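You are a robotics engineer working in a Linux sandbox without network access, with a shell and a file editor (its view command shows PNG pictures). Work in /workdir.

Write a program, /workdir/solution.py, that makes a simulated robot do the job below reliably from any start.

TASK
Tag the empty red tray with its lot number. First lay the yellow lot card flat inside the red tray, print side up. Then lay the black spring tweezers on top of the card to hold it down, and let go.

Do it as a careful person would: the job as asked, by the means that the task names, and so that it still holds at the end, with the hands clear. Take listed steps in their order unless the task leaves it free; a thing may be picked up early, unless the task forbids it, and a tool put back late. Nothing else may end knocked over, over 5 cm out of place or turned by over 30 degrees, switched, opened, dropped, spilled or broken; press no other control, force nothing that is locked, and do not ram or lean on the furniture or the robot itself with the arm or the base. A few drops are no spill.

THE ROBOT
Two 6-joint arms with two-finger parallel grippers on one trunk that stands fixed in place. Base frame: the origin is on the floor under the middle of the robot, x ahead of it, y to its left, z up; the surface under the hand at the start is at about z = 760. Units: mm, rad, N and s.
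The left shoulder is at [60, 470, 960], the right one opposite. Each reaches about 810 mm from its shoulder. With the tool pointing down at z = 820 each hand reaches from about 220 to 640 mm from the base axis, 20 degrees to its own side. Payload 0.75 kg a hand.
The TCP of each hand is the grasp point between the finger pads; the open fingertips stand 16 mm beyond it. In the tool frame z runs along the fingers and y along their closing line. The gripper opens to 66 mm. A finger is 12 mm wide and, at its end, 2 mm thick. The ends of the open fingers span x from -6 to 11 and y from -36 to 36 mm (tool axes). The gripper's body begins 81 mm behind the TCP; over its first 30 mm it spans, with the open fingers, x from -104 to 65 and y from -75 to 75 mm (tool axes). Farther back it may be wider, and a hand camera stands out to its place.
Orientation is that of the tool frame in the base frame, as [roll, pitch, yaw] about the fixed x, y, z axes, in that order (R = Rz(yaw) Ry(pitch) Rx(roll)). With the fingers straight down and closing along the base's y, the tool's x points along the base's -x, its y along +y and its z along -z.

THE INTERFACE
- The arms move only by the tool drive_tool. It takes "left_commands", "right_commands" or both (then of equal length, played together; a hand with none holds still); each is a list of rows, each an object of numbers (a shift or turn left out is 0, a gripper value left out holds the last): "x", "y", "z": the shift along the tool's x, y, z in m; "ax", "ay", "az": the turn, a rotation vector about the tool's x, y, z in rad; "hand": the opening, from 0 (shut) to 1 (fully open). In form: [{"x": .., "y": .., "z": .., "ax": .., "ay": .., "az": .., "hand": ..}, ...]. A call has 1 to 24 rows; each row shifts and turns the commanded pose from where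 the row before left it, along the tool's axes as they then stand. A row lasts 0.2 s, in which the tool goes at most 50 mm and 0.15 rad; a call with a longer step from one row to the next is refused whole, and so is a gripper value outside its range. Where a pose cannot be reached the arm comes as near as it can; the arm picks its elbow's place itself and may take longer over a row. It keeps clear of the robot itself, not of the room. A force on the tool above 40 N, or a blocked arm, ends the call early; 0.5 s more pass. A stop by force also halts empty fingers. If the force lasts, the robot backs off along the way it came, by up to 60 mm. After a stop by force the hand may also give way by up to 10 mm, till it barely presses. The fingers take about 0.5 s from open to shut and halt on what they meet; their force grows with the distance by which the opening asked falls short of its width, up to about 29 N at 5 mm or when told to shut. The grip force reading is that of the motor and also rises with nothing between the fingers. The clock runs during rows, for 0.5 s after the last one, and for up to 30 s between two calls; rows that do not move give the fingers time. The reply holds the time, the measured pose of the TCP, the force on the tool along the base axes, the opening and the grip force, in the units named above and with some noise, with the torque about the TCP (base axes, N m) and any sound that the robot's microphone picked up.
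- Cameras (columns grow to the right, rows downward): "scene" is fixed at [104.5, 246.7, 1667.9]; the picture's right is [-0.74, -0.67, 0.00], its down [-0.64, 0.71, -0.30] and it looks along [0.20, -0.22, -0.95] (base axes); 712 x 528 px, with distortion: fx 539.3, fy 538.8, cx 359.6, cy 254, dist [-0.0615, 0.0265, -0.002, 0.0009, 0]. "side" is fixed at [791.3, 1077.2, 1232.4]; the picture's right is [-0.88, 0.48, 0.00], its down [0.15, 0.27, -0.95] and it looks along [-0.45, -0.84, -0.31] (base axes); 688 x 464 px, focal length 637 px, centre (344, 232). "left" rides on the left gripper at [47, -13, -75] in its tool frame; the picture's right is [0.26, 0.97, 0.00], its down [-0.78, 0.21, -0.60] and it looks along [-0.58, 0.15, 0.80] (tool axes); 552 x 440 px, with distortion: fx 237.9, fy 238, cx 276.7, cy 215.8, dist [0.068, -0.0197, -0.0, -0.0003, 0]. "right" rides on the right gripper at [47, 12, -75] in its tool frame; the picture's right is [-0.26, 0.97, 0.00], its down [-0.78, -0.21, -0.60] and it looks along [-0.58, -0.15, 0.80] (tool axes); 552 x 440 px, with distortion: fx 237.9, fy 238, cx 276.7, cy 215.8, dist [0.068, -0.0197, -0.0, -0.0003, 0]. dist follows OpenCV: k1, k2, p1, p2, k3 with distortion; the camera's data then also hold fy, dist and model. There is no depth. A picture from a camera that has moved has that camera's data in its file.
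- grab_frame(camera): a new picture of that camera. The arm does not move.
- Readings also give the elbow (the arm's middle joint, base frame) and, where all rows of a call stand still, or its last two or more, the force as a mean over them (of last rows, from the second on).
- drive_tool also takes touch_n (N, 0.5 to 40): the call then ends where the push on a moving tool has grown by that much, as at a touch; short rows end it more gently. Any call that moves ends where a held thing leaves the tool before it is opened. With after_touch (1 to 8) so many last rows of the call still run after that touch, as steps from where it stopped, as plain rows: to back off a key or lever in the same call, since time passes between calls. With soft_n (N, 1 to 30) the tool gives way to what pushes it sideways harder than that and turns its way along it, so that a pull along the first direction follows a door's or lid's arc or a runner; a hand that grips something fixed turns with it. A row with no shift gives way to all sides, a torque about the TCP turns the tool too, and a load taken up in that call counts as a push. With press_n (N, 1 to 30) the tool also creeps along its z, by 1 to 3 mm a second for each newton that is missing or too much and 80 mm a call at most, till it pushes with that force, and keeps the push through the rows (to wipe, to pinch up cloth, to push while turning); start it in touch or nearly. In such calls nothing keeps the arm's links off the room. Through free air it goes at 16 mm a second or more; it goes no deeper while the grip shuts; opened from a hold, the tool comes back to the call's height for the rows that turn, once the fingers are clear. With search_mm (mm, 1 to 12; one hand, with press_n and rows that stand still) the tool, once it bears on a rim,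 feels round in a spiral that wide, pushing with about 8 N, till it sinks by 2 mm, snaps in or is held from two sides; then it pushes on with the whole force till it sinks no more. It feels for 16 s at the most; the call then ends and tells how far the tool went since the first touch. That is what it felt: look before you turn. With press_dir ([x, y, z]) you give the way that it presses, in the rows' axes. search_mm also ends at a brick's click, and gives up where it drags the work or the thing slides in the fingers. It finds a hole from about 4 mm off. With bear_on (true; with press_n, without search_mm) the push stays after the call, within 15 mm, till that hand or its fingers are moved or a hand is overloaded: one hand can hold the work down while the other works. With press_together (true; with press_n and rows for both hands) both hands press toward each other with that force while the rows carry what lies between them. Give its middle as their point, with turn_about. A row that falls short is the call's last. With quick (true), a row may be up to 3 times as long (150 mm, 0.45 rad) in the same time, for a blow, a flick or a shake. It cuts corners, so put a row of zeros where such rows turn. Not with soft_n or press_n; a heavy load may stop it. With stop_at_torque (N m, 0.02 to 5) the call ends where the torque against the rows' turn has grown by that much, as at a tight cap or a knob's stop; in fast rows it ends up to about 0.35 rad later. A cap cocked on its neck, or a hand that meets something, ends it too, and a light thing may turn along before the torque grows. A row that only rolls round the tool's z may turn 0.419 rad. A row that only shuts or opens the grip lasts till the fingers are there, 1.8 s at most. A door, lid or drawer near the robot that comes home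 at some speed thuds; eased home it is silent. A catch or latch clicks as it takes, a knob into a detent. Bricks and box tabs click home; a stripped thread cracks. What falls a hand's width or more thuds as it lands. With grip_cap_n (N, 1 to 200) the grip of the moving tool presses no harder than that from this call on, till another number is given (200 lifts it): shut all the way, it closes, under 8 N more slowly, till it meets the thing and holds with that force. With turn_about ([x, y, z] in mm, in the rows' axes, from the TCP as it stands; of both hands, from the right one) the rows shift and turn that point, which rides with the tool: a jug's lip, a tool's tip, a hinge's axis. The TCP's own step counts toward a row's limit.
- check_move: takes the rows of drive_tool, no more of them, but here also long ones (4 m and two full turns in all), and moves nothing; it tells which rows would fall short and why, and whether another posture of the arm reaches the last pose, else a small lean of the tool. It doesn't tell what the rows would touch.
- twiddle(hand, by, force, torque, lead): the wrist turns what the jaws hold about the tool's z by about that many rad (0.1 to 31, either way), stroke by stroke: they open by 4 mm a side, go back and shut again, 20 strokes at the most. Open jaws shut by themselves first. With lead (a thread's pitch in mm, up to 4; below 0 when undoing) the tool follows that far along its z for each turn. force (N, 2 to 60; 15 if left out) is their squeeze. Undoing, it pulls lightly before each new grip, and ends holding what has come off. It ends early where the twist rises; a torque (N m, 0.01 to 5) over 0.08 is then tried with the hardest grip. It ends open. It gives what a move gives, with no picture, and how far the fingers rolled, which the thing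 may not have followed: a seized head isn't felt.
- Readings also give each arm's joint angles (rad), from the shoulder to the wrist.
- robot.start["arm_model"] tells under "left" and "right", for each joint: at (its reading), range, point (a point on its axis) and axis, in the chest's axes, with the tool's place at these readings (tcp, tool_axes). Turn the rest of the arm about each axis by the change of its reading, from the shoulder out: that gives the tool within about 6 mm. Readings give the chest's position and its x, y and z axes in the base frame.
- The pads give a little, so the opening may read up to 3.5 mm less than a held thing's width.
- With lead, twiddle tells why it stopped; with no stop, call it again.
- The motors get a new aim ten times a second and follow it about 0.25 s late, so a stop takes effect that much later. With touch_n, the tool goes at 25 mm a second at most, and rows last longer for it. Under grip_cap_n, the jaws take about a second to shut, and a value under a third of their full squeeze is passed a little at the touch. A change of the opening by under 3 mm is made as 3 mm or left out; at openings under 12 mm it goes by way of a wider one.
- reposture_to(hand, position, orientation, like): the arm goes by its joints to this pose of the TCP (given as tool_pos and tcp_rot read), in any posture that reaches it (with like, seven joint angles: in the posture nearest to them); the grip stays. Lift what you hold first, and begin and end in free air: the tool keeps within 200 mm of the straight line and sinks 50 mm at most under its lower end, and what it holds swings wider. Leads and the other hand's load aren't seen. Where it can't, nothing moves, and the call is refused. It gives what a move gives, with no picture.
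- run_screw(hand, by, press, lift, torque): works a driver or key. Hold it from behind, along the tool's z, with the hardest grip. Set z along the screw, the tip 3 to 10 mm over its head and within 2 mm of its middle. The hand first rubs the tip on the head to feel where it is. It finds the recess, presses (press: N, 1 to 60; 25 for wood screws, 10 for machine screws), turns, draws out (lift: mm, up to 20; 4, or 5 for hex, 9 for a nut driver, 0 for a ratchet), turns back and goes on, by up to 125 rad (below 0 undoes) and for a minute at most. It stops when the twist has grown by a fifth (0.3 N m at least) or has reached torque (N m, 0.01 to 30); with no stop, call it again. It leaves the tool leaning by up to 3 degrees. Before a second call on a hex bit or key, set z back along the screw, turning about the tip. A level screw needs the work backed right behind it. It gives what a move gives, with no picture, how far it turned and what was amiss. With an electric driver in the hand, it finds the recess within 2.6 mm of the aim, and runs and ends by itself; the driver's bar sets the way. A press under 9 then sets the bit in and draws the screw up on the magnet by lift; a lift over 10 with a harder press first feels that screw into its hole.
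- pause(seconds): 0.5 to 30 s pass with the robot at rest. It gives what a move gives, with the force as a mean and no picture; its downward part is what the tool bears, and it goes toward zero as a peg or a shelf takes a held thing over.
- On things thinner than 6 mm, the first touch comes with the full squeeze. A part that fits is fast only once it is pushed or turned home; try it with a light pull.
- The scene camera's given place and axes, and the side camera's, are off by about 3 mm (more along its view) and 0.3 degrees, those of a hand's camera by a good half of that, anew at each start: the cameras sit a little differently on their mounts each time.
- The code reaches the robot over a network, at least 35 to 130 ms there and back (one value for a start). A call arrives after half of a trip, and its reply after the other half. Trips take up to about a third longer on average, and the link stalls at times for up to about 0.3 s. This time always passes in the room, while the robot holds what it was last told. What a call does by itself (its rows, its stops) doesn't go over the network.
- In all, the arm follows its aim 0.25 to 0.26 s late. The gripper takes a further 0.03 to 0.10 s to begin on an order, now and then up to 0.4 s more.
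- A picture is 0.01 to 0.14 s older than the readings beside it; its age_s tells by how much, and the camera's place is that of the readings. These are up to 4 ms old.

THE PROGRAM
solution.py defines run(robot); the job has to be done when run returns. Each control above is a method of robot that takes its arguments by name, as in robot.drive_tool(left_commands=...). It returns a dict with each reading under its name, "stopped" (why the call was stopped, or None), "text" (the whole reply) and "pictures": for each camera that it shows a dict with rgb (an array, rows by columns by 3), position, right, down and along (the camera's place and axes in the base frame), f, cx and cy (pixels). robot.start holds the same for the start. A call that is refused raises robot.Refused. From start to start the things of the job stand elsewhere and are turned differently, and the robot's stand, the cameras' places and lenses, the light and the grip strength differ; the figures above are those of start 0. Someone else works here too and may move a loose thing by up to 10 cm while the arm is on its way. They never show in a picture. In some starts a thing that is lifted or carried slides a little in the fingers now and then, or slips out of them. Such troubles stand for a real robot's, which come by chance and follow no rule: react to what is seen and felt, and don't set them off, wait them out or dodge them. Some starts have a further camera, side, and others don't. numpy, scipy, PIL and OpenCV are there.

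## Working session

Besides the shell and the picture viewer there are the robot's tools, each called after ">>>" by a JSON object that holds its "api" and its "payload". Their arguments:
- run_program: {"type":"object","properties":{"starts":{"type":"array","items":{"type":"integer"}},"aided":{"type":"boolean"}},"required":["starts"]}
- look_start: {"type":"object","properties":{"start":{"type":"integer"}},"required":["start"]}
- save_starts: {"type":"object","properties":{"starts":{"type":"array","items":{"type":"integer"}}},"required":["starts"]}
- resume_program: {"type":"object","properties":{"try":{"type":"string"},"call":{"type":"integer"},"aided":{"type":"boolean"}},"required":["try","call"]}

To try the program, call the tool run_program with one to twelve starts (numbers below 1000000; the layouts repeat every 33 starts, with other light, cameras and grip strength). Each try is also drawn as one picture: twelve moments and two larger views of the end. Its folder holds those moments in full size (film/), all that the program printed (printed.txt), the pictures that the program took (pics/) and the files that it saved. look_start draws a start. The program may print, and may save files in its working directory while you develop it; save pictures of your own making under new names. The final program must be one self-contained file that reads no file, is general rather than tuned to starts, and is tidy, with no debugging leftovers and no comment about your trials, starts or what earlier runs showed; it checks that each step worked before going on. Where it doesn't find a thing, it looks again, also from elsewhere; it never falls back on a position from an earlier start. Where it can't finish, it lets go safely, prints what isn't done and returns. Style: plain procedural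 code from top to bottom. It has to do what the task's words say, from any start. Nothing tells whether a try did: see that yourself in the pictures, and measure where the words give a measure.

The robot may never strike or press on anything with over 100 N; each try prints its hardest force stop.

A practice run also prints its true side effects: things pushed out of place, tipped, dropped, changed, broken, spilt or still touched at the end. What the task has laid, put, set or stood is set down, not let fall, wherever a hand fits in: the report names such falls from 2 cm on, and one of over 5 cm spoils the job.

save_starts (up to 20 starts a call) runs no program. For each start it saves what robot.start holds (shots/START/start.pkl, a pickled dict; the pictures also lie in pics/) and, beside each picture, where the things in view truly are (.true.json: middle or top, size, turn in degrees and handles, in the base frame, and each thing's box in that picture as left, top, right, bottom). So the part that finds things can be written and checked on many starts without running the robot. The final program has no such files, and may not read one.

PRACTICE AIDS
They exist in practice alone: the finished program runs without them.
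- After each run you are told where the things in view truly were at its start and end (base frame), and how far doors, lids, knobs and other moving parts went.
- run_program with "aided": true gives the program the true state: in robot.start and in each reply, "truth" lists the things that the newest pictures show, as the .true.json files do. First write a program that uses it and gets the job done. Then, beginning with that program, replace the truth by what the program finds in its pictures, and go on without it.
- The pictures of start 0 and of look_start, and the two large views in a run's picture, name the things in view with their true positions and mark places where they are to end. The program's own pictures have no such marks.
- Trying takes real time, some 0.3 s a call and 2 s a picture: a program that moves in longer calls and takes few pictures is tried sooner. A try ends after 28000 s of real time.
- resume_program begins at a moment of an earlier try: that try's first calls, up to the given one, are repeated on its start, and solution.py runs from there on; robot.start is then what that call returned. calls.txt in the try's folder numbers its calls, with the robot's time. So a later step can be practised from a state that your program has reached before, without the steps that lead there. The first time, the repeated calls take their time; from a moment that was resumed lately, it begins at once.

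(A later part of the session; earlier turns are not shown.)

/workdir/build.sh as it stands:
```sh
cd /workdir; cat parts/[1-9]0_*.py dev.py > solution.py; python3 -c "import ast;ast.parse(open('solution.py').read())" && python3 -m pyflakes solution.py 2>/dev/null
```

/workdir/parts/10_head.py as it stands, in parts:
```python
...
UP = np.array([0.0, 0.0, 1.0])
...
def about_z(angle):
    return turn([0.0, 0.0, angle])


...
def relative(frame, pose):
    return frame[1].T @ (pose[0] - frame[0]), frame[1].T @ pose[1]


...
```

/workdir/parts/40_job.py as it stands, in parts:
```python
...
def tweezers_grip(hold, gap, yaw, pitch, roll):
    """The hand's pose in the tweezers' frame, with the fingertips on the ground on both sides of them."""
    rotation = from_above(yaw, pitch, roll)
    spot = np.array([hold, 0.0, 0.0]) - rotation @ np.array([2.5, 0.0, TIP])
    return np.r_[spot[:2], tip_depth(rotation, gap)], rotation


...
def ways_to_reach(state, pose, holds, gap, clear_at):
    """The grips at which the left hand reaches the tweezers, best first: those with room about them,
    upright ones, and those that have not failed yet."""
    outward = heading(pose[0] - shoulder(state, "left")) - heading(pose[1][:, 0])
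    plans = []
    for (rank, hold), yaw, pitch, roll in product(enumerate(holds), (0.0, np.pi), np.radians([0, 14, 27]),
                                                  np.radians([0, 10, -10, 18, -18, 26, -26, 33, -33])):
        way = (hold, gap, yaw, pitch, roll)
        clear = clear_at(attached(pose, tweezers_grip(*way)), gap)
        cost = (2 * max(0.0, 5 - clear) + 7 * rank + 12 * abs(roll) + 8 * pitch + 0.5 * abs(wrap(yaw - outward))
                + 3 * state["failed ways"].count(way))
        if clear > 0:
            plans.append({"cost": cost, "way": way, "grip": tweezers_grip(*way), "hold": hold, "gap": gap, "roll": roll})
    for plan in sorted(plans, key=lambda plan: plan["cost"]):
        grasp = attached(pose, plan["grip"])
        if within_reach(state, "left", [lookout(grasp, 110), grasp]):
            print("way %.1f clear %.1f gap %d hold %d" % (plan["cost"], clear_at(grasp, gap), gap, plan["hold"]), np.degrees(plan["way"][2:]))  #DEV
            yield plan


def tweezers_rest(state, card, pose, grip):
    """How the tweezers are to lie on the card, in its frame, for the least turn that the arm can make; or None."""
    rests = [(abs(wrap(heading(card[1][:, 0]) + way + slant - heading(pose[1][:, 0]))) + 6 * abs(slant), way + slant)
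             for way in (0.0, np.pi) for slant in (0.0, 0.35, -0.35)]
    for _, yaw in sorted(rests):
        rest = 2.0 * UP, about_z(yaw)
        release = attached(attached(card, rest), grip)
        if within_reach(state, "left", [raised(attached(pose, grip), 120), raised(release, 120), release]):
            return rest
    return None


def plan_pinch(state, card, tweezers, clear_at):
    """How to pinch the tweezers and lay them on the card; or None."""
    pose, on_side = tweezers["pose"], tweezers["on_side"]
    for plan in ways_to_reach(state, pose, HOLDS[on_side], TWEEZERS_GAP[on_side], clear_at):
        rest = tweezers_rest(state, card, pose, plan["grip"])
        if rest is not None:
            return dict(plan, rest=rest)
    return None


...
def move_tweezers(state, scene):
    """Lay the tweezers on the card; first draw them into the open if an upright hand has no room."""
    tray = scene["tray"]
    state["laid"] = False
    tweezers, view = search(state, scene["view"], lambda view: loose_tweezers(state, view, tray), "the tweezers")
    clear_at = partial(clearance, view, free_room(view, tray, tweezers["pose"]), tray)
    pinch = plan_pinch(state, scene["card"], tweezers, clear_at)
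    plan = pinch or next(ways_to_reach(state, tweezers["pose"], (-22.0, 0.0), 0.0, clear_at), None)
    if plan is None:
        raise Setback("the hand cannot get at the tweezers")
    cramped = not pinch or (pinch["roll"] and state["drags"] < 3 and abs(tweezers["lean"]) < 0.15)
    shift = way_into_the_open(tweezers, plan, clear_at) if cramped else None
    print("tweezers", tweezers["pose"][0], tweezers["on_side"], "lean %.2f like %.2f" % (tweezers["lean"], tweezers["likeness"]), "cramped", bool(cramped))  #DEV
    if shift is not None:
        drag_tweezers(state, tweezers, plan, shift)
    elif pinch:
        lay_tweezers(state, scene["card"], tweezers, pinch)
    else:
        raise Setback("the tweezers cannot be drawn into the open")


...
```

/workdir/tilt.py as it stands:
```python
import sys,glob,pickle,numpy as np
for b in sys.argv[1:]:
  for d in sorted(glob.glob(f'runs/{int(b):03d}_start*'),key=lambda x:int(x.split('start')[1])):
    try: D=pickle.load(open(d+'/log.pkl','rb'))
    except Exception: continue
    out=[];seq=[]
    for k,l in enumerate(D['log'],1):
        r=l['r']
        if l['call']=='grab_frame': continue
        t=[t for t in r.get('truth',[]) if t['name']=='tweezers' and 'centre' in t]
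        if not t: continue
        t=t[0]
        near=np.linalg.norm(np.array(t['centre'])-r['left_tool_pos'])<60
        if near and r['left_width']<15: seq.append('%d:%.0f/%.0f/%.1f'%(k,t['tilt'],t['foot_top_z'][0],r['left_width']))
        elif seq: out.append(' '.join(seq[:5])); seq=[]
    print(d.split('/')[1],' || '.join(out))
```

```bash
cd /workdir && python3 - <<'E'
p='parts/40_job.py'
s=open(p).read()
s=s.replace('''def tweezers_rest(state, card, pose, grip):
    """How the tweezers are to lie on the card, in its frame, for the least turn that the arm can make; or None."""
''','''def tweezers_rest(state, scene, pose, grip):
    """How the tweezers are to lie on the card, in its frame: a little toward the tray's middle,
    and with the least turn that the arm can make; or None."""
    card = scene["card"]
    middle = np.r_[np.clip(relative(card, scene["tray"])[0][0], -6.0, 6.0), 0.0, 2.0]
''')
s=s.replace('rest = 2.0 * UP, about_z(yaw)','rest = middle, about_z(yaw)')
s=s.replace('def plan_pinch(state, card, tweezers, clear_at):','def plan_pinch(state, scene, tweezers, clear_at):')
s=s.replace('rest = tweezers_rest(state, card, pose, plan["grip"])','rest = tweezers_rest(state, scene, pose, plan["grip"])')
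s=s.replace('plan_pinch(state, scene["card"], tweezers, clear_at)','plan_pinch(state, scene, tweezers, clear_at)')
s=s.replace('''            plans.append({"cost": cost, "way": way, "grip": tweezers_grip(*way), "hold": hold, "gap": gap, "roll": roll})''','''            plans.append(dict(cost=cost, way=way, grip=tweezers_grip(*way), hold=hold, gap=gap, roll=roll))''')
open(p,'w').write(s)
E
sh build.sh
```

```text
(no output)
```

>>> {"api": "run_program", "payload": {"starts": [138,139,140,141,142,143,144,145,146,147,148,149], "aided": true}}

```text
start 138: the program ran to its end; ended at 84 s after 52 calls; force stops 0; side effects: none; picture: runs/028_start138/film.png
truly, at the start (base frame, mm): lot 041 route card middle [420.0, -83.0, 827.0], turned -90.0 degrees; red reject tray top [375.0, 120.0, 764.0], turned -99.0 degrees; tweezers middle [363.0, 319.0, 761.0], turned 64.0 degrees; tweezer leg middle [361.0, 316.0, 770.0], turned to 10.6 degrees (shut 11.0, open 0.0); bench lamp switch middle [542.0, -30.0, 1090.0], turned to 12.0 degrees (shut -12.0, open 12.0); red reject tray middle [375.0, 120.0, 780.0], turned -99.0 degrees; tare key middle [528.0, 160.0, 786.0], slid to -0.0 (shut 0.0, open 2.0); box of nitrile gloves middle [420.0, -143.0, 793.0], turned -90.0 degrees; bench scale middle [650.0, 240.0, 786.0], turned -90.0 degrees; pass stamp middle [720.0, 70.0, 795.0], turned -90.0 degrees; circuit board panel middle [365.0, -385.0, 769.0], turned 179.0 degrees
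truly, at the end (base frame, mm): lot 041 route card middle [383.0, 96.0, 765.0], turned -101.0 degrees; red reject tray top [375.0, 120.0, 764.0], turned -99.0 degrees; tweezers middle [383.0, 105.0, 767.0], turned 79.0 degrees; plastic separator sheet middle [430.0, -551.0, 800.0], turned -90.0 degrees; cardboard cover sheet middle [467.0, -521.0, 803.0], turned -90.0 degrees; plastic separator sheet middle [448.0, -555.0, 779.0], turned -90.0 degrees; circuit board panel middle [365.0, -385.0, 769.0], turned 179.0 degrees; circuit board panel middle [540.0, -385.0, 769.0], turned 180.0 degrees
truly, parts that move: tweezer leg turns from 11 (shut) to 0 (open) degrees: 10.6 at the start, 10.5 to 10.6 on the way, 10.6 at the end; bench lamp switch turns from -12 (shut) to 12 (open) degrees: 12 at the start, 12 to 12 on the way, 12 at the end; tare key slides from 0 (shut) to 2 (open) mm: -0 at the start, -0 to -0 on the way, -0 at the end
The card lies in the tray and the tweezers lie on it.

start 139: the program ran to its end; ended at 131 s after 75 calls; force stops 0; side effects: none; picture: runs/028_start139/film.png
truly, at the start (base frame, mm): lot 041 route card middle [420.0, -33.0, 827.0], turned -90.0 degrees; red reject tray top [396.0, 145.0, 764.0], turned -7.0 degrees; tweezers middle [403.0, 334.0, 761.0], turned -54.0 degrees; box of nitrile gloves middle [420.0, -93.0, 793.0], turned -90.0 degrees; bench lamp switch middle [543.0, 20.0, 1090.0], turned to 12.0 degrees (shut -12.0, open 12.0); tweezer leg middle [401.0, 337.0, 770.0], turned to 10.6 degrees (shut 11.0, open 0.0); red reject tray middle [396.0, 145.0, 780.0], turned -7.0 degrees; tare key middle [528.0, 210.0, 786.0], slid to -0.0 (shut 0.0, open 2.0); bench scale middle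 [650.0, 290.0, 786.0], turned -90.0 degrees; circuit board panel middle [365.0, -335.0, 769.0], turned 179.0 degrees; reject stamp middle [720.0, 40.0, 795.0], turned -90.0 degrees; circuit board panel middle [540.0, -335.0, 769.0], turned 180.0 degrees; pass stamp middle [720.0, 120.0, 795.0], turned -90.0 degrees
truly, at the end (base frame, mm): lot 041 route card middle [402.0, 127.0, 765.0], turned -98.0 degrees; red reject tray top [396.0, 145.0, 764.0], turned -7.0 degrees; tweezers middle [403.0, 137.0, 767.0], turned -98.0 degrees; plastic separator sheet middle [429.0, -501.0, 800.0], turned -90.0 degrees; plastic separator sheet middle [448.0, -506.0, 779.0], turned -90.0 degrees; cardboard cover sheet middle [466.0, -471.0, 803.0], turned -90.0 degrees; circuit board panel middle [365.0, -335.0, 769.0], turned 179.0 degrees; rear panel of the work mat middle [476.0, -885.0, 773.0], turned 77.0 degrees
truly, parts that move: bench lamp switch turns from -12 (shut) to 12 (open) degrees: 12 at the start, 12 to 12 on the way, 12 at the end; tweezer leg turns from 11 (shut) to 0 (open) degrees: 10.6 at the start, 10.2 to 10.6 on the way, 10.6 at the end; tare key slides from 0 (shut) to 2 (open) mm: -0 at the start, -0 to -0 on the way, -0 at the end; top pedestal drawer slides from 0 (shut) to 455 (open) mm: 0 at the start, 0 to 0 on the way, 0 at the end
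Setback: the card has been moved
The card lies in the tray and the tweezers lie on it.

start 140: the program ran to its end; ended at 88 s after 51 calls; force stops 0; side effects: none; picture: runs/028_start140/film.png
truly, at the start (base frame, mm): lot 041 route card middle [420.0, -83.0, 827.0], turned -90.0 degrees; red reject tray top [349.0, 102.0, 764.0], turned -5.0 degrees; tweezers middle [393.0, 282.0, 761.0], turned 164.0 degrees; bench lamp switch middle [542.0, -30.0, 1090.0], turned to 12.0 degrees (shut -12.0, open 12.0); box of nitrile gloves middle [420.0, -143.0, 793.0], turned -90.0 degrees; tweezer leg middle [397.0, 281.0, 770.0], turned to 10.6 degrees (shut 11.0, open 0.0); red reject tray middle [349.0, 102.0, 780.0], turned -5.0 degrees; tare key middle [528.0, 160.0, 786.0], slid to -0.0 (shut 0.0, open 2.0); bench scale middle [650.0, 240.0, 786.0], turned -90.0 degrees; pass stamp middle [720.0, 70.0, 795.0], turned -90.0 degrees; circuit board panel middle [540.0, -385.0, 769.0], turned 180.0 degrees; reject stamp middle [720.0, -10.0, 795.0], turned -90.0 degrees
truly, at the end (base frame, mm): lot 041 route card middle [349.0, 80.0, 765.0], turned -95.0 degrees; red reject tray top [349.0, 102.0, 764.0], turned -5.0 degrees; tweezers middle [349.0, 91.0, 767.0], turned 85.0 degrees; plastic separator sheet middle [429.0, -551.0, 800.0], turned -90.0 degrees; cardboard cover sheet middle [466.0, -521.0, 803.0], turned -90.0 degrees; circuit board panel middle [365.0, -385.0, 769.0], turned 179.0 degrees
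truly, parts that move: bench lamp switch turns from -12 (shut) to 12 (open) degrees: 12 at the start, 12 to 12 on the way, 12 at the end; tweezer leg turns from 11 (shut) to 0 (open) degrees: 10.6 at the start, 9.5 to 10.6 on the way, 10.6 at the end; tare key slides from 0 (shut) to 2 (open) mm: -0 at the start, -0 to -0 on the way, -0 at the end
The card lies in the tray and the tweezers lie on it.

start 141: the program ran to its end; ended at 121 s after 68 calls; force stops 0; side effects: none; picture: runs/028_start141/film.png
truly, at the start (base frame, mm): lot 041 route card middle [420.0, -183.0, 827.0], turned -90.0 degrees; red reject tray top [365.0, 18.0, 764.0], turned -24.0 degrees; tweezers middle [321.0, 256.0, 761.0], turned -179.0 degrees; bench lamp switch middle [542.0, -130.0, 1090.0], turned to 12.0 degrees (shut -12.0, open 12.0); red reject tray middle [365.0, 18.0, 780.0], turned -24.0 degrees; tweezer leg middle [324.0, 256.0, 770.0], turned to 10.6 degrees (shut 11.0, open 0.0); box of nitrile gloves middle [420.0, -243.0, 793.0], turned -90.0 degrees; tare key middle [528.0, 60.0, 786.0], slid to -0.0 (shut 0.0, open 2.0); bench scale middle [650.0, 140.0, 786.0], turned -90.0 degrees; circuit board panel middle [365.0, -485.0, 769.0], turned 179.0 degrees; circuit board panel middle [540.0, -485.0, 769.0], turned 180.0 degrees
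truly, at the end (base frame, mm): lot 041 route card middle [362.0, 6.0, 765.0], turned -90.0 degrees; red reject tray top [365.0, 18.0, 764.0], turned -24.0 degrees; tweezers middle [362.0, 14.0, 767.0], turned -89.0 degrees; plastic separator sheet middle [429.0, -651.0, 800.0], turned -90.0 degrees; cardboard cover sheet middle [466.0, -621.0, 803.0], turned -90.0 degrees; circuit board panel middle [365.0, -485.0, 769.0], turned 179.0 degrees; circuit board panel middle [540.0, -485.0, 769.0], turned 180.0 degrees
truly, parts that move: bench lamp switch turns from -12 (shut) to 12 (open) degrees: 12 at the start, 12 to 12 on the way, 12 at the end; tweezer leg turns from 11 (shut) to 0 (open) degrees: 10.6 at the start, 9.4 to 10.6 on the way, 10.6 at the end; tare key slides from 0 (shut) to 2 (open) mm: -0 at the start, -0 to -0 on the way, -0 at the end
Setback: the card has been moved
The card lies in the tray and the tweezers lie on it.

start 142: the program ran to its end; ended at 83 s after 50 calls; force stops 0; side effects: none; picture: runs/028_start142/film.png
truly, at the start (base frame, mm): lot 041 route card middle [420.0, -33.0, 827.0], turned -90.0 degrees; red reject tray top [361.0, 156.0, 764.0], turned -175.0 degrees; tweezers middle [362.0, 352.0, 761.0], turned -76.0 degrees; tweezer leg middle [362.0, 355.0, 770.0], turned to 10.6 degrees (shut 11.0, open 0.0); red reject tray middle [361.0, 156.0, 780.0], turned -175.0 degrees; bench lamp switch middle [542.0, 20.0, 1090.0], turned to 12.0 degrees (shut -12.0, open 12.0); tare key middle [528.0, 210.0, 786.0], slid to -0.0 (shut 0.0, open 2.0); box of nitrile gloves middle [420.0, -93.0, 793.0], turned -90.0 degrees; bench scale middle [650.0, 290.0, 786.0], turned -90.0 degrees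; pass stamp middle [720.0, 120.0, 795.0], turned -90.0 degrees
truly, at the end (base frame, mm): lot 041 route card middle [366.0, 139.0, 765.0], turned -85.0 degrees; red reject tray top [361.0, 156.0, 764.0], turned -175.0 degrees; tweezers middle [369.0, 148.0, 767.0], turned -85.0 degrees; plastic separator sheet middle [430.0, -501.0, 800.0], turned -90.0 degrees; plastic separator sheet middle [448.0, -505.0, 779.0], turned -90.0 degrees; cardboard cover sheet middle [467.0, -471.0, 803.0], turned -90.0 degrees; rear panel of the work mat middle [477.0, -884.0, 773.0], turned 77.0 degrees
truly, parts that move: tweezer leg turns from 11 (shut) to 0 (open) degrees: 10.6 at the start, 10.6 to 10.6 on the way, 10.6 at the end; bench lamp switch turns from -12 (shut) to 12 (open) degrees: 12 at the start, 12 to 12 on the way, 12 at the end; tare key slides from 0 (shut) to 2 (open) mm: -0 at the start, -0 to -0 on the way, -0 at the end
The card lies in the tray and the tweezers lie on it.

start 143: the program ran to its end; ended at 145 s after 83 calls; force stops 0; side effects: none; picture: runs/028_start143/film.png
truly, at the start (base frame, mm): lot 041 route card middle [420.0, -83.0, 827.0], turned -90.0 degrees; red reject tray top [362.0, 130.0, 764.0], turned 7.0 degrees; tweezers middle [394.0, 268.0, 761.0], turned 1.0 degrees; bench lamp switch middle [542.0, -30.0, 1090.0], turned to 12.0 degrees (shut -12.0, open 12.0); box of nitrile gloves middle [420.0, -143.0, 793.0], turned -90.0 degrees; tweezer leg middle [391.0, 268.0, 770.0], turned to 10.6 degrees (shut 11.0, open 0.0); red reject tray middle [362.0, 130.0, 780.0], turned 7.0 degrees; tare key middle [528.0, 160.0, 786.0], slid to -0.0 (shut 0.0, open 2.0); bench scale middle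 [650.0, 240.0, 786.0], turned -90.0 degrees; circuit board panel middle [540.0, -385.0, 769.0], turned 180.0 degrees; pass stamp middle [720.0, 70.0, 795.0], turned -90.0 degrees
truly, at the end (base frame, mm): lot 041 route card middle [368.0, 110.0, 765.0], turned -82.0 degrees; red reject tray top [362.0, 130.0, 764.0], turned 7.0 degrees; tweezers middle [365.0, 109.0, 767.0], turned -82.0 degrees; plastic separator sheet middle [430.0, -551.0, 800.0], turned -90.0 degrees; cardboard cover sheet middle [467.0, -521.0, 803.0], turned -90.0 degrees
truly, parts that move: bench lamp switch turns from -12 (shut) to 12 (open) degrees: 12 at the start, 12 to 12 on the way, 12 at the end; tweezer leg turns from 11 (shut) to 0 (open) degrees: 10.6 at the start, 7.8 to 10.6 on the way, 10.6 at the end; tare key slides from 0 (shut) to 2 (open) mm: -0 at the start, -0 to -0 on the way, -0 at the end
Setback: the card has been moved
The card lies in the tray and the tweezers lie on it.

start 144: the program ran to its end; ended at 93 s after 58 calls; force stops 0; side effects: none; picture: runs/028_start144/film.png
truly, at the start (base frame, mm): lot 041 route card middle [420.0, -83.0, 827.0], turned -90.0 degrees; red reject tray top [386.0, 139.0, 764.0], turned 10.0 degrees; tweezers middle [495.0, 338.0, 761.0], turned 80.0 degrees; bench lamp switch middle [542.0, -30.0, 1090.0], turned to 12.0 degrees (shut -12.0, open 12.0); box of nitrile gloves middle [420.0, -143.0, 793.0], turned -90.0 degrees; red reject tray middle [386.0, 139.0, 780.0], turned 10.0 degrees; tare key middle [528.0, 160.0, 786.0], slid to -0.0 (shut 0.0, open 2.0); tweezer leg middle [495.0, 335.0, 770.0], turned to 10.6 degrees (shut 11.0, open 0.0); reject stamp middle [720.0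, -10.0, 795.0], turned -90.0 degrees; circuit board panel middle [540.0, -385.0, 769.0], turned 180.0 degrees
truly, at the end (base frame, mm): lot 041 route card middle [393.0, 119.0, 765.0], turned -81.0 degrees; red reject tray top [386.0, 139.0, 764.0], turned 10.0 degrees; tweezers middle [389.0, 128.0, 767.0], turned 99.0 degrees; plastic separator sheet middle [429.0, -551.0, 800.0], turned -90.0 degrees; cardboard cover sheet middle [466.0, -521.0, 803.0], turned -90.0 degrees; plastic separator sheet middle [448.0, -556.0, 779.0], turned -90.0 degrees; circuit board panel middle [540.0, -385.0, 769.0], turned 180.0 degrees
truly, parts that move: bench lamp switch turns from -12 (shut) to 12 (open) degrees: 12 at the start, 12 to 12 on the way, 12 at the end; tare key slides from 0 (shut) to 2 (open) mm: -0 at the start, -0 to -0 on the way, -0 at the end; tweezer leg turns from 11 (shut) to 0 (open) degrees: 10.6 at the start, 10.4 to 10.6 on the way, 10.6 at the end; top pedestal drawer slides from 0 (shut) to 455 (open) mm: 0 at the start, 0 to 0 on the way, 0 at the end
The card lies in the tray and the tweezers lie on it.

start 145: the program ran to its end; ended at 90 s after 53 calls; force stops 0; side effects: none; picture: runs/028_start145/film.png
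truly, at the start (base frame, mm): lot 041 route card middle [420.0, -33.0, 827.0], turned -90.0 degrees; red reject tray top [400.0, 160.0, 764.0], turned -90.0 degrees; tweezers middle [417.0, 324.0, 761.0], turned -44.0 degrees; box of nitrile gloves middle [420.0, -93.0, 793.0], turned -90.0 degrees; bench lamp switch middle [542.0, 20.0, 1090.0], turned to 12.0 degrees (shut -12.0, open 12.0); tweezer leg middle [414.0, 326.0, 770.0], turned to 10.6 degrees (shut 11.0, open 0.0); red reject tray middle [400.0, 160.0, 780.0], turned -90.0 degrees; tare key middle [528.0, 210.0, 786.0], slid to -0.0 (shut 0.0, open 2.0); circuit board panel middle [365.0, -335.0, 769.0], turned 179.0 degrees; bench scale middle [650.0, 290.0, 786.0], turned -90.0 degrees; circuit board panel middle [540.0, -335.0, 769.0], turned 180.0 degrees; reject stamp middle [720.0, 40.0, 795.0], turned -90.0 degrees
truly, at the end (base frame, mm): lot 041 route card middle [404.0, 134.0, 765.0], turned -90.0 degrees; red reject tray top [400.0, 160.0, 764.0], turned -90.0 degrees; tweezers middle [402.0, 124.0, 767.0], turned -90.0 degrees; plastic separator sheet middle [430.0, -501.0, 800.0], turned -90.0 degrees; cardboard cover sheet middle [467.0, -471.0, 803.0], turned -90.0 degrees; circuit board panel middle [365.0, -335.0, 769.0], turned 179.0 degrees; rear panel of the work mat middle [477.0, -884.0, 773.0], turned 77.0 degrees
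truly, parts that move: bench lamp switch turns from -12 (shut) to 12 (open) degrees: 12 at the start, 12 to 12 on the way, 12 at the end; tweezer leg turns from 11 (shut) to 0 (open) degrees: 10.6 at the start, 10.1 to 10.7 on the way, 10.6 at the end; tare key slides from 0 (shut) to 2 (open) mm: -0 at the start, -0 to -0 on the way, -0 at the end
The card lies in the tray and the tweezers lie on it.

start 146: the program ran to its end; ended at 123 s after 73 calls; force stops 0; side effects: none; picture: runs/028_start146/film.png
truly, at the start (base frame, mm): lot 041 route card middle [420.0, -33.0, 827.0], turned -90.0 degrees; red reject tray top [363.0, 164.0, 764.0], turned 102.0 degrees; tweezers middle [459.0, 362.0, 761.0], turned -96.0 degrees; box of nitrile gloves middle [420.0, -93.0, 793.0], turned -90.0 degrees; bench lamp switch middle [542.0, 20.0, 1090.0], turned to 12.0 degrees (shut -12.0, open 12.0); tweezer leg middle [460.0, 366.0, 770.0], turned to 10.6 degrees (shut 11.0, open 0.0); tare key middle [528.0, 210.0, 786.0], slid to -0.0 (shut 0.0, open 2.0); red reject tray middle [363.0, 164.0, 780.0], turned 102.0 degrees; bench scale middle [650.0, 290.0, 786.0], turned -90.0 degrees; circuit board panel middle [540.0, -335.0, 769.0], turned 180.0 degrees; pass stamp middle [720.0, 120.0, 795.0], turned -90.0 degrees; reject stamp middle [720.0, 40.0, 795.0], turned -90.0 degrees
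truly, at the end (base frame, mm): lot 041 route card middle [370.0, 141.0, 765.0], turned -78.0 degrees; red reject tray top [363.0, 164.0, 764.0], turned 102.0 degrees; tweezers middle [369.0, 147.0, 767.0], turned -78.0 degrees; plastic separator sheet middle [430.0, -501.0, 800.0], turned -90.0 degrees; cardboard cover sheet middle [467.0, -471.0, 803.0], turned -90.0 degrees; rear panel of the work mat middle [477.0, -884.0, 773.0], turned 77.0 degrees
truly, parts that move: bench lamp switch turns from -12 (shut) to 12 (open) degrees: 12 at the start, 12 to 12 on the way, 12 at the end; tweezer leg turns from 11 (shut) to 0 (open) degrees: 10.6 at the start, 9.9 to 10.6 on the way, 10.6 at the end; tare key slides from 0 (shut) to 2 (open) mm: -0 at the start, -0 to -0 on the way, -0 at the end
Setback: the left hand does not see the card where it was
The card lies in the tray and the tweezers lie on it.

start 147: the program ran to its end; ended at 216 s after 109 calls; force stops 0; side effects: none; picture: runs/028_start147/film.png
truly, at the start (base frame, mm): lot 041 route card middle [520.0, -183.0, 827.0], turned -90.0 degrees; red reject tray top [498.0, 1.0, 764.0], turned -9.0 degrees; tweezers middle [531.0, 208.0, 761.0], turned 94.0 degrees; box of nitrile gloves middle [520.0, -243.0, 793.0], turned -90.0 degrees; bench lamp switch middle [642.0, -130.0, 1090.0], turned to 12.0 degrees (shut -12.0, open 12.0); red reject tray middle [498.0, 1.0, 780.0], turned -9.0 degrees; tweezer leg middle [531.0, 204.0, 770.0], turned to 10.6 degrees (shut 11.0, open 0.0); tare key middle [628.0, 60.0, 786.0], slid to -0.0 (shut 0.0, open 2.0)
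truly, at the end (base frame, mm): lot 041 route card middle [505.0, -21.0, 765.0], turned -87.0 degrees; red reject tray top [498.0, 1.0, 764.0], turned -9.0 degrees; tweezers middle [504.0, -19.0, 767.0], turned 94.0 degrees; plastic separator sheet middle [529.0, -651.0, 800.0], turned -90.0 degrees; cardboard cover sheet middle [566.0, -621.0, 803.0], turned -90.0 degrees; plastic separator sheet middle [548.0, -656.0, 779.0], turned -90.0 degrees
truly, parts that move: bench lamp switch turns from -12 (shut) to 12 (open) degrees: 12 at the start, 12 to 12 on the way, 12 at the end; tweezer leg turns from 11 (shut) to 0 (open) degrees: 10.6 at the start, 8.3 to 10.7 on the way, 10.6 at the end; tare key slides from 0 (shut) to 2 (open) mm: -0 at the start, -0 to -0 on the way, -0 at the end
The card lies in the tray and the tweezers lie on it.

start 148: the program ran to its end; ended at 109 s after 65 calls; force stops 0; side effects: none; picture: runs/028_start148/film.png
truly, at the start (base frame, mm): lot 041 route card middle [420.0, -133.0, 827.0], turned -90.0 degrees; red reject tray top [365.0, 80.0, 764.0], turned -28.0 degrees; tweezers middle [301.0, 275.0, 761.0], turned -174.0 degrees; bench lamp switch middle [542.0, -80.0, 1090.0], turned to 12.0 degrees (shut -12.0, open 12.0); box of nitrile gloves middle [420.0, -193.0, 793.0], turned -90.0 degrees; red reject tray middle [365.0, 80.0, 780.0], turned -28.0 degrees; tweezer leg middle [305.0, 275.0, 770.0], turned to 10.6 degrees (shut 11.0, open 0.0); tare key middle [528.0, 110.0, 786.0], slid to -0.0 (shut 0.0, open 2.0); bench scale middle [650.0, 190.0, 786.0], turned -90.0 degrees
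truly, at the end (base frame, mm): lot 041 route card middle [368.0, 68.0, 765.0], turned -90.0 degrees; red reject tray top [365.0, 80.0, 764.0], turned -28.0 degrees; tweezers middle [368.0, 76.0, 767.0], turned -90.0 degrees; plastic separator sheet middle [429.0, -601.0, 800.0], turned -90.0 degrees; cardboard cover sheet middle [466.0, -571.0, 803.0], turned -90.0 degrees; circuit board panel middle [540.0, -435.0, 769.0], turned 180.0 degrees
truly, parts that move: bench lamp switch turns from -12 (shut) to 12 (open) degrees: 12 at the start, 12 to 12 on the way, 12 at the end; tweezer leg turns from 11 (shut) to 0 (open) degrees: 10.6 at the start, 4.6 to 10.7 on the way, 10.6 at the end; tare key slides from 0 (shut) to 2 (open) mm: -0 at the start, -0 to -0 on the way, -0 at the end
Setback: the left arm was stopped: stopped in row 6 (left hand): the held thing left the tool; the c
The card lies in the tray and the tweezers lie on it.

start 149: the program ran to its end; ended at 90 s after 50 calls; force stops 0; side effects: none; picture: runs/028_start149/film.png
truly, at the start (base frame, mm): lot 041 route card middle [420.0, -83.0, 827.0], turned -90.0 degrees; red reject tray top [368.0, 157.0, 764.0], turned 6.0 degrees; tweezers middle [442.0, 360.0, 761.0], turned 25.0 degrees; box of nitrile gloves middle [420.0, -143.0, 793.0], turned -90.0 degrees; bench lamp switch middle [542.0, -30.0, 1090.0], turned to 12.0 degrees (shut -12.0, open 12.0); red reject tray middle [368.0, 157.0, 780.0], turned 6.0 degrees; tare key middle [528.0, 160.0, 786.0], slid to -0.0 (shut 0.0, open 2.0); tweezer leg middle [439.0, 358.0, 770.0], turned to 10.6 degrees (shut 11.0, open 0.0); circuit board panel middle [365.0, -385.0, 769.0], turned 179.0 degrees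; bench scale middle [650.0, 240.0, 786.0], turned -90.0 degrees; reject stamp middle [720.0, -10.0, 795.0], turned -90.0 degrees; pass stamp middle [720.0, 70.0, 795.0], turned -90.0 degrees; circuit board panel middle [540.0, -385.0, 769.0], turned 180.0 degrees
truly, at the end (base frame, mm): lot 041 route card middle [369.0, 136.0, 765.0], turned -84.0 degrees; red reject tray top [368.0, 157.0, 764.0], turned 6.0 degrees; tweezers middle [370.0, 143.0, 767.0], turned 96.0 degrees; plastic separator sheet middle [430.0, -551.0, 800.0], turned -90.0 degrees; cardboard cover sheet middle [467.0, -521.0, 803.0], turned -90.0 degrees; plastic separator sheet middle [448.0, -555.0, 779.0], turned -90.0 degrees; circuit board panel middle [365.0, -385.0, 769.0], turned 179.0 degrees; circuit board panel middle [540.0, -385.0, 769.0], turned 180.0 degrees
truly, parts that move: bench lamp switch turns from -12 (shut) to 12 (open) degrees: 12 at the start, 12 to 12 on the way, 12 at the end; tare key slides from 0 (shut) to 2 (open) mm: -0 at the start, -0 to -0 on the way, -0 at the end; tweezer leg turns from 11 (shut) to 0 (open) degrees: 10.6 at the start, 10.4 to 10.6 on the way, 10.6 at the end
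The card lies in the tray and the tweezers lie on it.
```

```bash
cd /workdir && grep "card:\|slid\|way \|drag\|width\|truth [a-z]\|lay \|survey" runs/028_start147/trace.txt | cut -c1-150; echo; grep "card:\|slid\|way \|drag\|width\|truth [a-z]\|Setb\|STOP\|SOUND" runs/028_start148/trace.txt | cut -c1-150; echo;  grep "way \|width\|truth [a-z]\|tweezers seen\|found" runs/028_start145/trace.txt | cut -c1-150; python3 tilt.py 27 28 | tail -22
```

```text
[3] survey tray [497.3   -5.53 760.  ] 171 card [ 519.06 -189.07  823.96] room -174.3 share 0.78
[4] card: overhang 20.2 askew 0.3 skew None
[12]   slid [ 0.65  0.79 -0.84] [17.9, 7.6, -0.8]
[16] survey tray [497.27  -5.54 760.  ] 171 card [ 516.34 -187.81  821.85] room -172.3 share 0.76
[16] card: overhang 22.8 askew 0.4 skew 0.5235987755982988
[24]   at card: edge [2.49 6.42 1.92]
[28] lay -60 [497.65  -5.39 760.  ] share 0.99
[37] survey tray [497.37  -5.62 760.  ] 171 card [504.15 -28.38 757.31] room 5.9 share 1.00
[37] way 0.5 clear 66.1 gap 21 hold 0 [180.   0.   0.]
[37] way 1.1 clear 46.0 gap 21 hold 0 [0. 0. 0.]
[37] way 2.4 clear 67.7 gap 21 hold 0 [180.  14.   0.]
[37] way 2.6 clear 75.9 gap 21 hold 0 [180.   0.  10.]
[37] way 3.2 clear 45.1 gap 21 hold 0 [  0.   0. -10.]
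[37] way 4.3 clear 74.5 gap 21 hold 0 [180.   0.  18.]
[37] way 4.3 clear 69.3 gap 21 hold 0 [180.  27.   0.]
[37] way 4.5 clear 80.9 gap 21 hold 0 [180.  14.  10.]
[37] way 4.5 clear 56.3 gap 21 hold 0 [180.  14. -10.]
[37] way 4.8 clear 42.5 gap 21 hold 0 [  0.   0. -18.]
[37] way 5.1 clear 28.9 gap 21 hold 0 [  0.  14. -10.]
[37] way 5.9 clear 73.3 gap 21 hold 0 [180.   0.  26.]
[37] way 6.2 clear 87.8 gap 21 hold 0 [180.  14.  18.]
[37] way 6.4 clear 82.2 gap 21 hold 0 [180.  27.  10.]
[37] drag (14.0, array([-19.95,  -1.36,   0.  ]))
[48] tweezers width 9.5 [-3.25 -2.72 -0.97]
[48]    truth taken 48 tweezers [527.0, 207.0, 762.0] 94.0 11 [760.0, 765.0]
[48]    truth pressed 48 tweezers [527.0, 207.0, 762.0] 94.0 11 [760.0, 765.0]
[49]    truth dragged 49 tweezers [509.0, 207.0, 765.0] 95.0 11 [763.0, 767.0]
[53] survey tray [497.35  -5.6  760.  ] 171 card [504.12 -28.45 757.03] room 5.9 share 1.00
[53] way 0.5 clear 71.6 gap 21 hold 0 [180.   0.   0.]
[53] way 1.1 clear 46.0 gap 21 hold 0 [0. 0. 0.]
[53] way 2.4 clear 85.3 gap 21 hold 0 [180.  14.   0.]
[53] way 2.6 clear 69.5 gap 21 hold 0 [180.   0.  10.]
[53] way 2.6 clear 74.1 gap 21 hold 0 [180.   0. -10.]
[53] way 3.2 clear 45.1 gap 21 hold 0 [  0.   0. -10.]
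[53] way 4.2 clear 68.0 gap 21 hold 0 [180.   0.  18.]
[53] way 4.2 clear 93.9 gap 21 hold 0 [180.  27.   0.]
[53] way 4.5 clear 83.0 gap 21 hold 0 [180.  14.  10.]
[53] way 4.5 clear 80.3 gap 21 hold 0 [180.  14. -10.]
[53] way 4.9 clear 42.5 gap 21 hold 0 [  0.   0. -18.]
[53] way 5.1 clear 28.9 gap 21 hold 0 [  0.  14. -10.]
[53] way 5.9 clear 66.9 gap 21 hold 0 [180.   0.  26.]
[53] way 6.2 clear 81.4 gap 21 hold 0 [180.  14.  18.]
[53] way 6.2 clear 72.2 gap 21 hold 0 [180.  14. -18.]
[53] way 6.3 clear 95.0 gap 21 hold 0 [180.  27.  10.]
[53] drag (14.0, array([-19.94,  -1.6 ,   0.  ]))
[64] tweezers width 9.0 [-1.31 -1.58 -0.56]
[64]    truth taken 64 tweezers [508.0, 207.0, 762.0] 96.0 7 [760.0, 763.0]
[64]    truth pressed 64 tweezers [508.0, 207.0, 762.0] 96.0 7 [760.0, 763.0]
[65]    truth dragged 65 tweezers [490.0, 205.0, 763.0] 96.0 7 [759.0, 767.0]
[69] survey tray [497.33  -5.64 760.  ] 171 card [504.08 -28.47 756.86] room 5.9 share 1.00
[69] way 0.5 clear 66.8 gap 21 hold 0 [180.   0.   0.]
[69] way 1.1 clear 46.0 gap 21 hold 0 [0. 0. 0.]
[69] way 2.4 clear 80.3 gap 21 hold 0 [180.  14.   0.]
[69] way 2.5 clear 64.4 gap 21 hold 0 [180.   0.  10.]
[69] way 2.5 clear 69.5 gap 21 hold 0 [180.   0. -10.]
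[69] way 3.1 clear 29.6 gap 21 hold 0 [ 0. 14.  0.]
[69] way 3.2 clear 45.2 gap 21 hold 0 [ 0.  0. 10.]
[69] way 3.2 clear 45.1 gap 21 hold 0 [  0.   0. -10.]
[69] way 4.2 clear 62.8 gap 21 hold 0 [180.   0.  18.]
[69] way 4.2 clear 90.8 gap 21 hold 0 [180.  27.   0.]
[69] way 4.5 clear 77.8 gap 21 hold 0 [180.  14.  10.]
[69] way 4.5 clear 83.2 gap 21 hold 0 [180.  14. -10.]
[69] way 4.9 clear 42.5 gap 21 hold 0 [  0.   0. -18.]
[69] way 5.2 clear 28.9 gap 21 hold 0 [  0.  14. -10.]
[69] way 5.9 clear 61.5 gap 21 hold 0 [180.   0.  26.]
[69] way 6.2 clear 76.0 gap 21 hold 0 [180.  14.  18.]
[69] way 6.2 clear 85.7 gap 21 hold 0 [180.  14. -18.]
[69] way 6.3 clear 90.7 gap 21 hold 0 [180.  27.  10.]
[69] drag (14.0, array([-19.89,  -2.11,   0.  ]))
[80] tweezers width 9.5 [ 0.18 -1.26 -1.43]
[80]    truth taken 80 tweezers [489.0, 206.0, 762.0] 97.0 9 [760.0, 764.0]
[80]    truth pressed 80 tweezers [489.0, 206.0, 762.0] 97.0 9 [760.0, 764.0]
[81]    truth dragged 81 tweezers [468.0, 204.0, 764.0] 96.0 9 [762.0, 766.0]
[85] survey tray [497.34  -5.62 760.  ] 171 card [504.22 -28.3  757.81] room 5.9 share 1.00
[85] way 0.4 clear 61.8 gap 21 hold 0 [180.   0.   0.]
[85] way 1.1 clear 46.0 gap 21 hold 0 [0. 0. 0.]
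[85] way 2.4 clear 75.3 gap 21 hold 0 [180.  14.   0.]
[85] way 2.5 clear 59.4 gap 21 hold 0 [180.   0.  10.]
[85] way 2.5 clear 64.5 gap 21 hold 0 [180.   0. -10.]
[85] way 3.1 clear 29.6 gap 21 hold 0 [ 0. 14.  0.]
[85] way 3.2 clear 44.6 gap 21 hold 0 [ 0.  0. 10.]
[85] way 3.2 clear 45.1 gap 21 hold 0 [  0.   0. -10.]
[85] way 4.2 clear 57.7 gap 21 hold 0 [180.   0.  18.]
[85] way 4.2 clear 66.9 gap 21 hold 0 [180.   0. -18.]
[85] way 4.2 clear 79.2 gap 21 hold 0 [180.  27.   0.]
[85] way 4.5 clear 69.5 gap 21 hold 0 [180.  14.  10.]
[85] way 4.5 clear 78.2 gap 21 hold 0 [180.  14. -10.]
[85] way 4.9 clear 42.5 gap 21 hold 0 [  0.   0. -18.]
[85] way 5.2 clear 28.9 gap 21 hold 0 [  0.  14. -10.]
[85] way 5.9 clear 56.4 gap 21 hold 0 [180.   0.  26.]
[85] way 6.2 clear 63.0 gap 21 hold 0 [180.  14.  18.]
[85] way 6.2 clear 80.7 gap 21 hold 0 [180.  14. -18.]
[85] way 6.3 clear 69.5 gap 21 hold 0 [180.  27.  10.]
[97] tweezers width 8.7 [ 1.08 -2.77  0.24]
[97]    truth taken 97 tweezers [467.0, 204.0, 762.0] 97.0 2 [760.0, 763.0]
[99]    truth carried 99 tweezers [510.0, -16.0, 871.0] 95.0 2 [869.0, 873.0]
[105]    truth set 105 tweezers [504.0, -19.0, 768.0] 94.0 2 [766.0, 769.0]
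[109] survey tray [497.32  -5.65 760.  ] 171 card [503.26 -28.18 757.37] room 6.0 share 1.00

[4] card: overhang 17.8 askew 0.2 skew 0.0
[16]   at card: edge [2.03 7.26 2.5 ]
[29] way 0.4 clear 22.3 gap 21 hold 0 [180.   0.   0.]
[39] tweezers width 9.1 [ 0.5  -1.58  0.07]
[39]    truth taken 39 tweezers [302.0, 273.0, 763.0] -173.0 1 [761.0, 765.0]
[40] STOP stopped in row 6 (left hand): the held thing left the tool; the commanded pose is now the measured one []
[40] Setback: the left arm was stopped: stopped in row 6 (left hand): the held thing left the tool; the commanded pose is now the measured one
[43] way 0.4 clear 18.0 gap 21 hold 0 [180.   0.   0.]
[53] tweezers width 9.1 [ 2.2  -1.34  0.49]
[53]    truth taken 53 tweezers [303.0, 270.0, 762.0] -175.0 0 [760.0, 763.0]
[55]    truth carried 55 tweezers [372.0, 72.0, 865.0] -91.0 21 [843.0, 888.0]
[61]    truth set 61 tweezers [368.0, 76.0, 767.0] -89.0 0 [766.0, 769.0]

[29] way 0.2 clear 13.7 gap 21 hold 0 [0. 0. 0.]
[31]   tweezers found 110.0 [-4.65  0.89  0.  ] 0.9999369847433742 False lean 0.00
[33]   tweezers seen [0.66 0.87 0.  ] likeness 0.95 lean 0.00
[35]   tweezers seen [-13.38   0.35   0.  ] likeness 0.96 lean 0.00
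[40] tweezers width 9.0 [-1.14 -1.65 -0.64]
[40]    truth taken 40 tweezers [414.0, 321.0, 761.0] -44.0 1 [760.0, 763.0]
[42]    truth carried 42 tweezers [406.0, 116.0, 869.0] -89.0 1 [867.0, 871.0]
[49]    truth set 49 tweezers [404.0, 123.0, 768.0] -90.0 1 [766.0, 769.0]
027_start121 43:2/760/9.0 44:2/870/9.0 45:1/868/9.0 47:1/784/9.0 48:1/769/9.0
027_start131 38:2/761/9.0 39:2/871/9.0 40:7/865/9.0 42:7/779/9.0 43:5/766/9.0
027_start132 40:2/760/9.2 41:2/874/9.2 42:2/869/9.2 44:1/782/9.2 45:1/769/9.2
027_start133 42:1/760/9.1 43:0/869/9.1 44:1/870/9.1 46:1/782/9.1 47:1/768/9.1
027_start134 35:10/760/9.3 36:11/764/9.3 || 50:2/760/9.1 51:3/873/9.1 52:1/873/9.1 54:1/786/9.1 55:1/772/9.1
027_start135 48:1/760/9.1 49:1/875/9.1 50:2/870/8.8 52:2/781/8.8 53:2/768/8.8
027_start136 62:0/760/9.0 63:1/871/9.0 64:0/867/9.0 66:1/782/9.0 67:0/768/9.0
027_start137 40:0/760/9.2 41:1/875/9.2 42:1/867/9.2 44:1/780/9.2 45:1/766/9.2
028_start138 40:1/760/9.2 41:1/872/9.2 42:1/870/9.0 44:2/784/9.0 45:2/770/9.0
028_start139 63:1/760/9.2 64:0/875/9.2 65:1/871/9.2 67:1/784/9.2 68:1/772/9.2
028_start140 40:1/761/9.2 41:1/875/9.2 42:3/870/9.2 44:3/783/9.2 45:3/769/9.2
028_start141 56:2/760/9.0 57:2/873/9.0 58:4/865/9.0 60:3/783/9.0 61:3/771/9.0
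028_start142 38:1/761/8.7 39:1/871/8.7 40:0/870/8.7 42:1/784/8.7 43:1/769/8.7
028_start143 57:11/760/9.4 58:11/766/9.4 || 72:2/760/9.0 73:1/875/9.0 74:2/872/9.0 76:1/784/9.0 77:1/772/9.0
028_start144 45:0/760/9.3 46:1/869/9.1 47:1/873/9.1 49:0/787/9.1 50:0/773/9.1
028_start145 40:1/760/9.0 41:1/870/9.0 42:1/867/9.0 44:2/778/9.0 45:2/766/9.0
028_start146 61:2/760/9.0 62:2/873/9.0 63:1/869/9.0 65:2/782/9.0 66:2/767/9.0
028_start147 48:11/760/9.5 49:11/763/9.5 || 64:7/760/9.0 65:7/759/9.0 || 80:9/760/9.5 81:9/762/9.5 || 97:2/760/8.7 98:3/868/8.7 99:2/869/8.7 101:2/781/8.7 102:2/767/8.7
028_start148 39:1/761/9.1 || 53:0/760/9.1 54:21/844/8.8 55:21/843/8.8 57:14/764/8.8 58:0/766/8.8
028_start149 37:1/760/9.2 38:2/872/9.2 39:2/872/9.2 41:2/787/9.2 42:2/773/9.2
```

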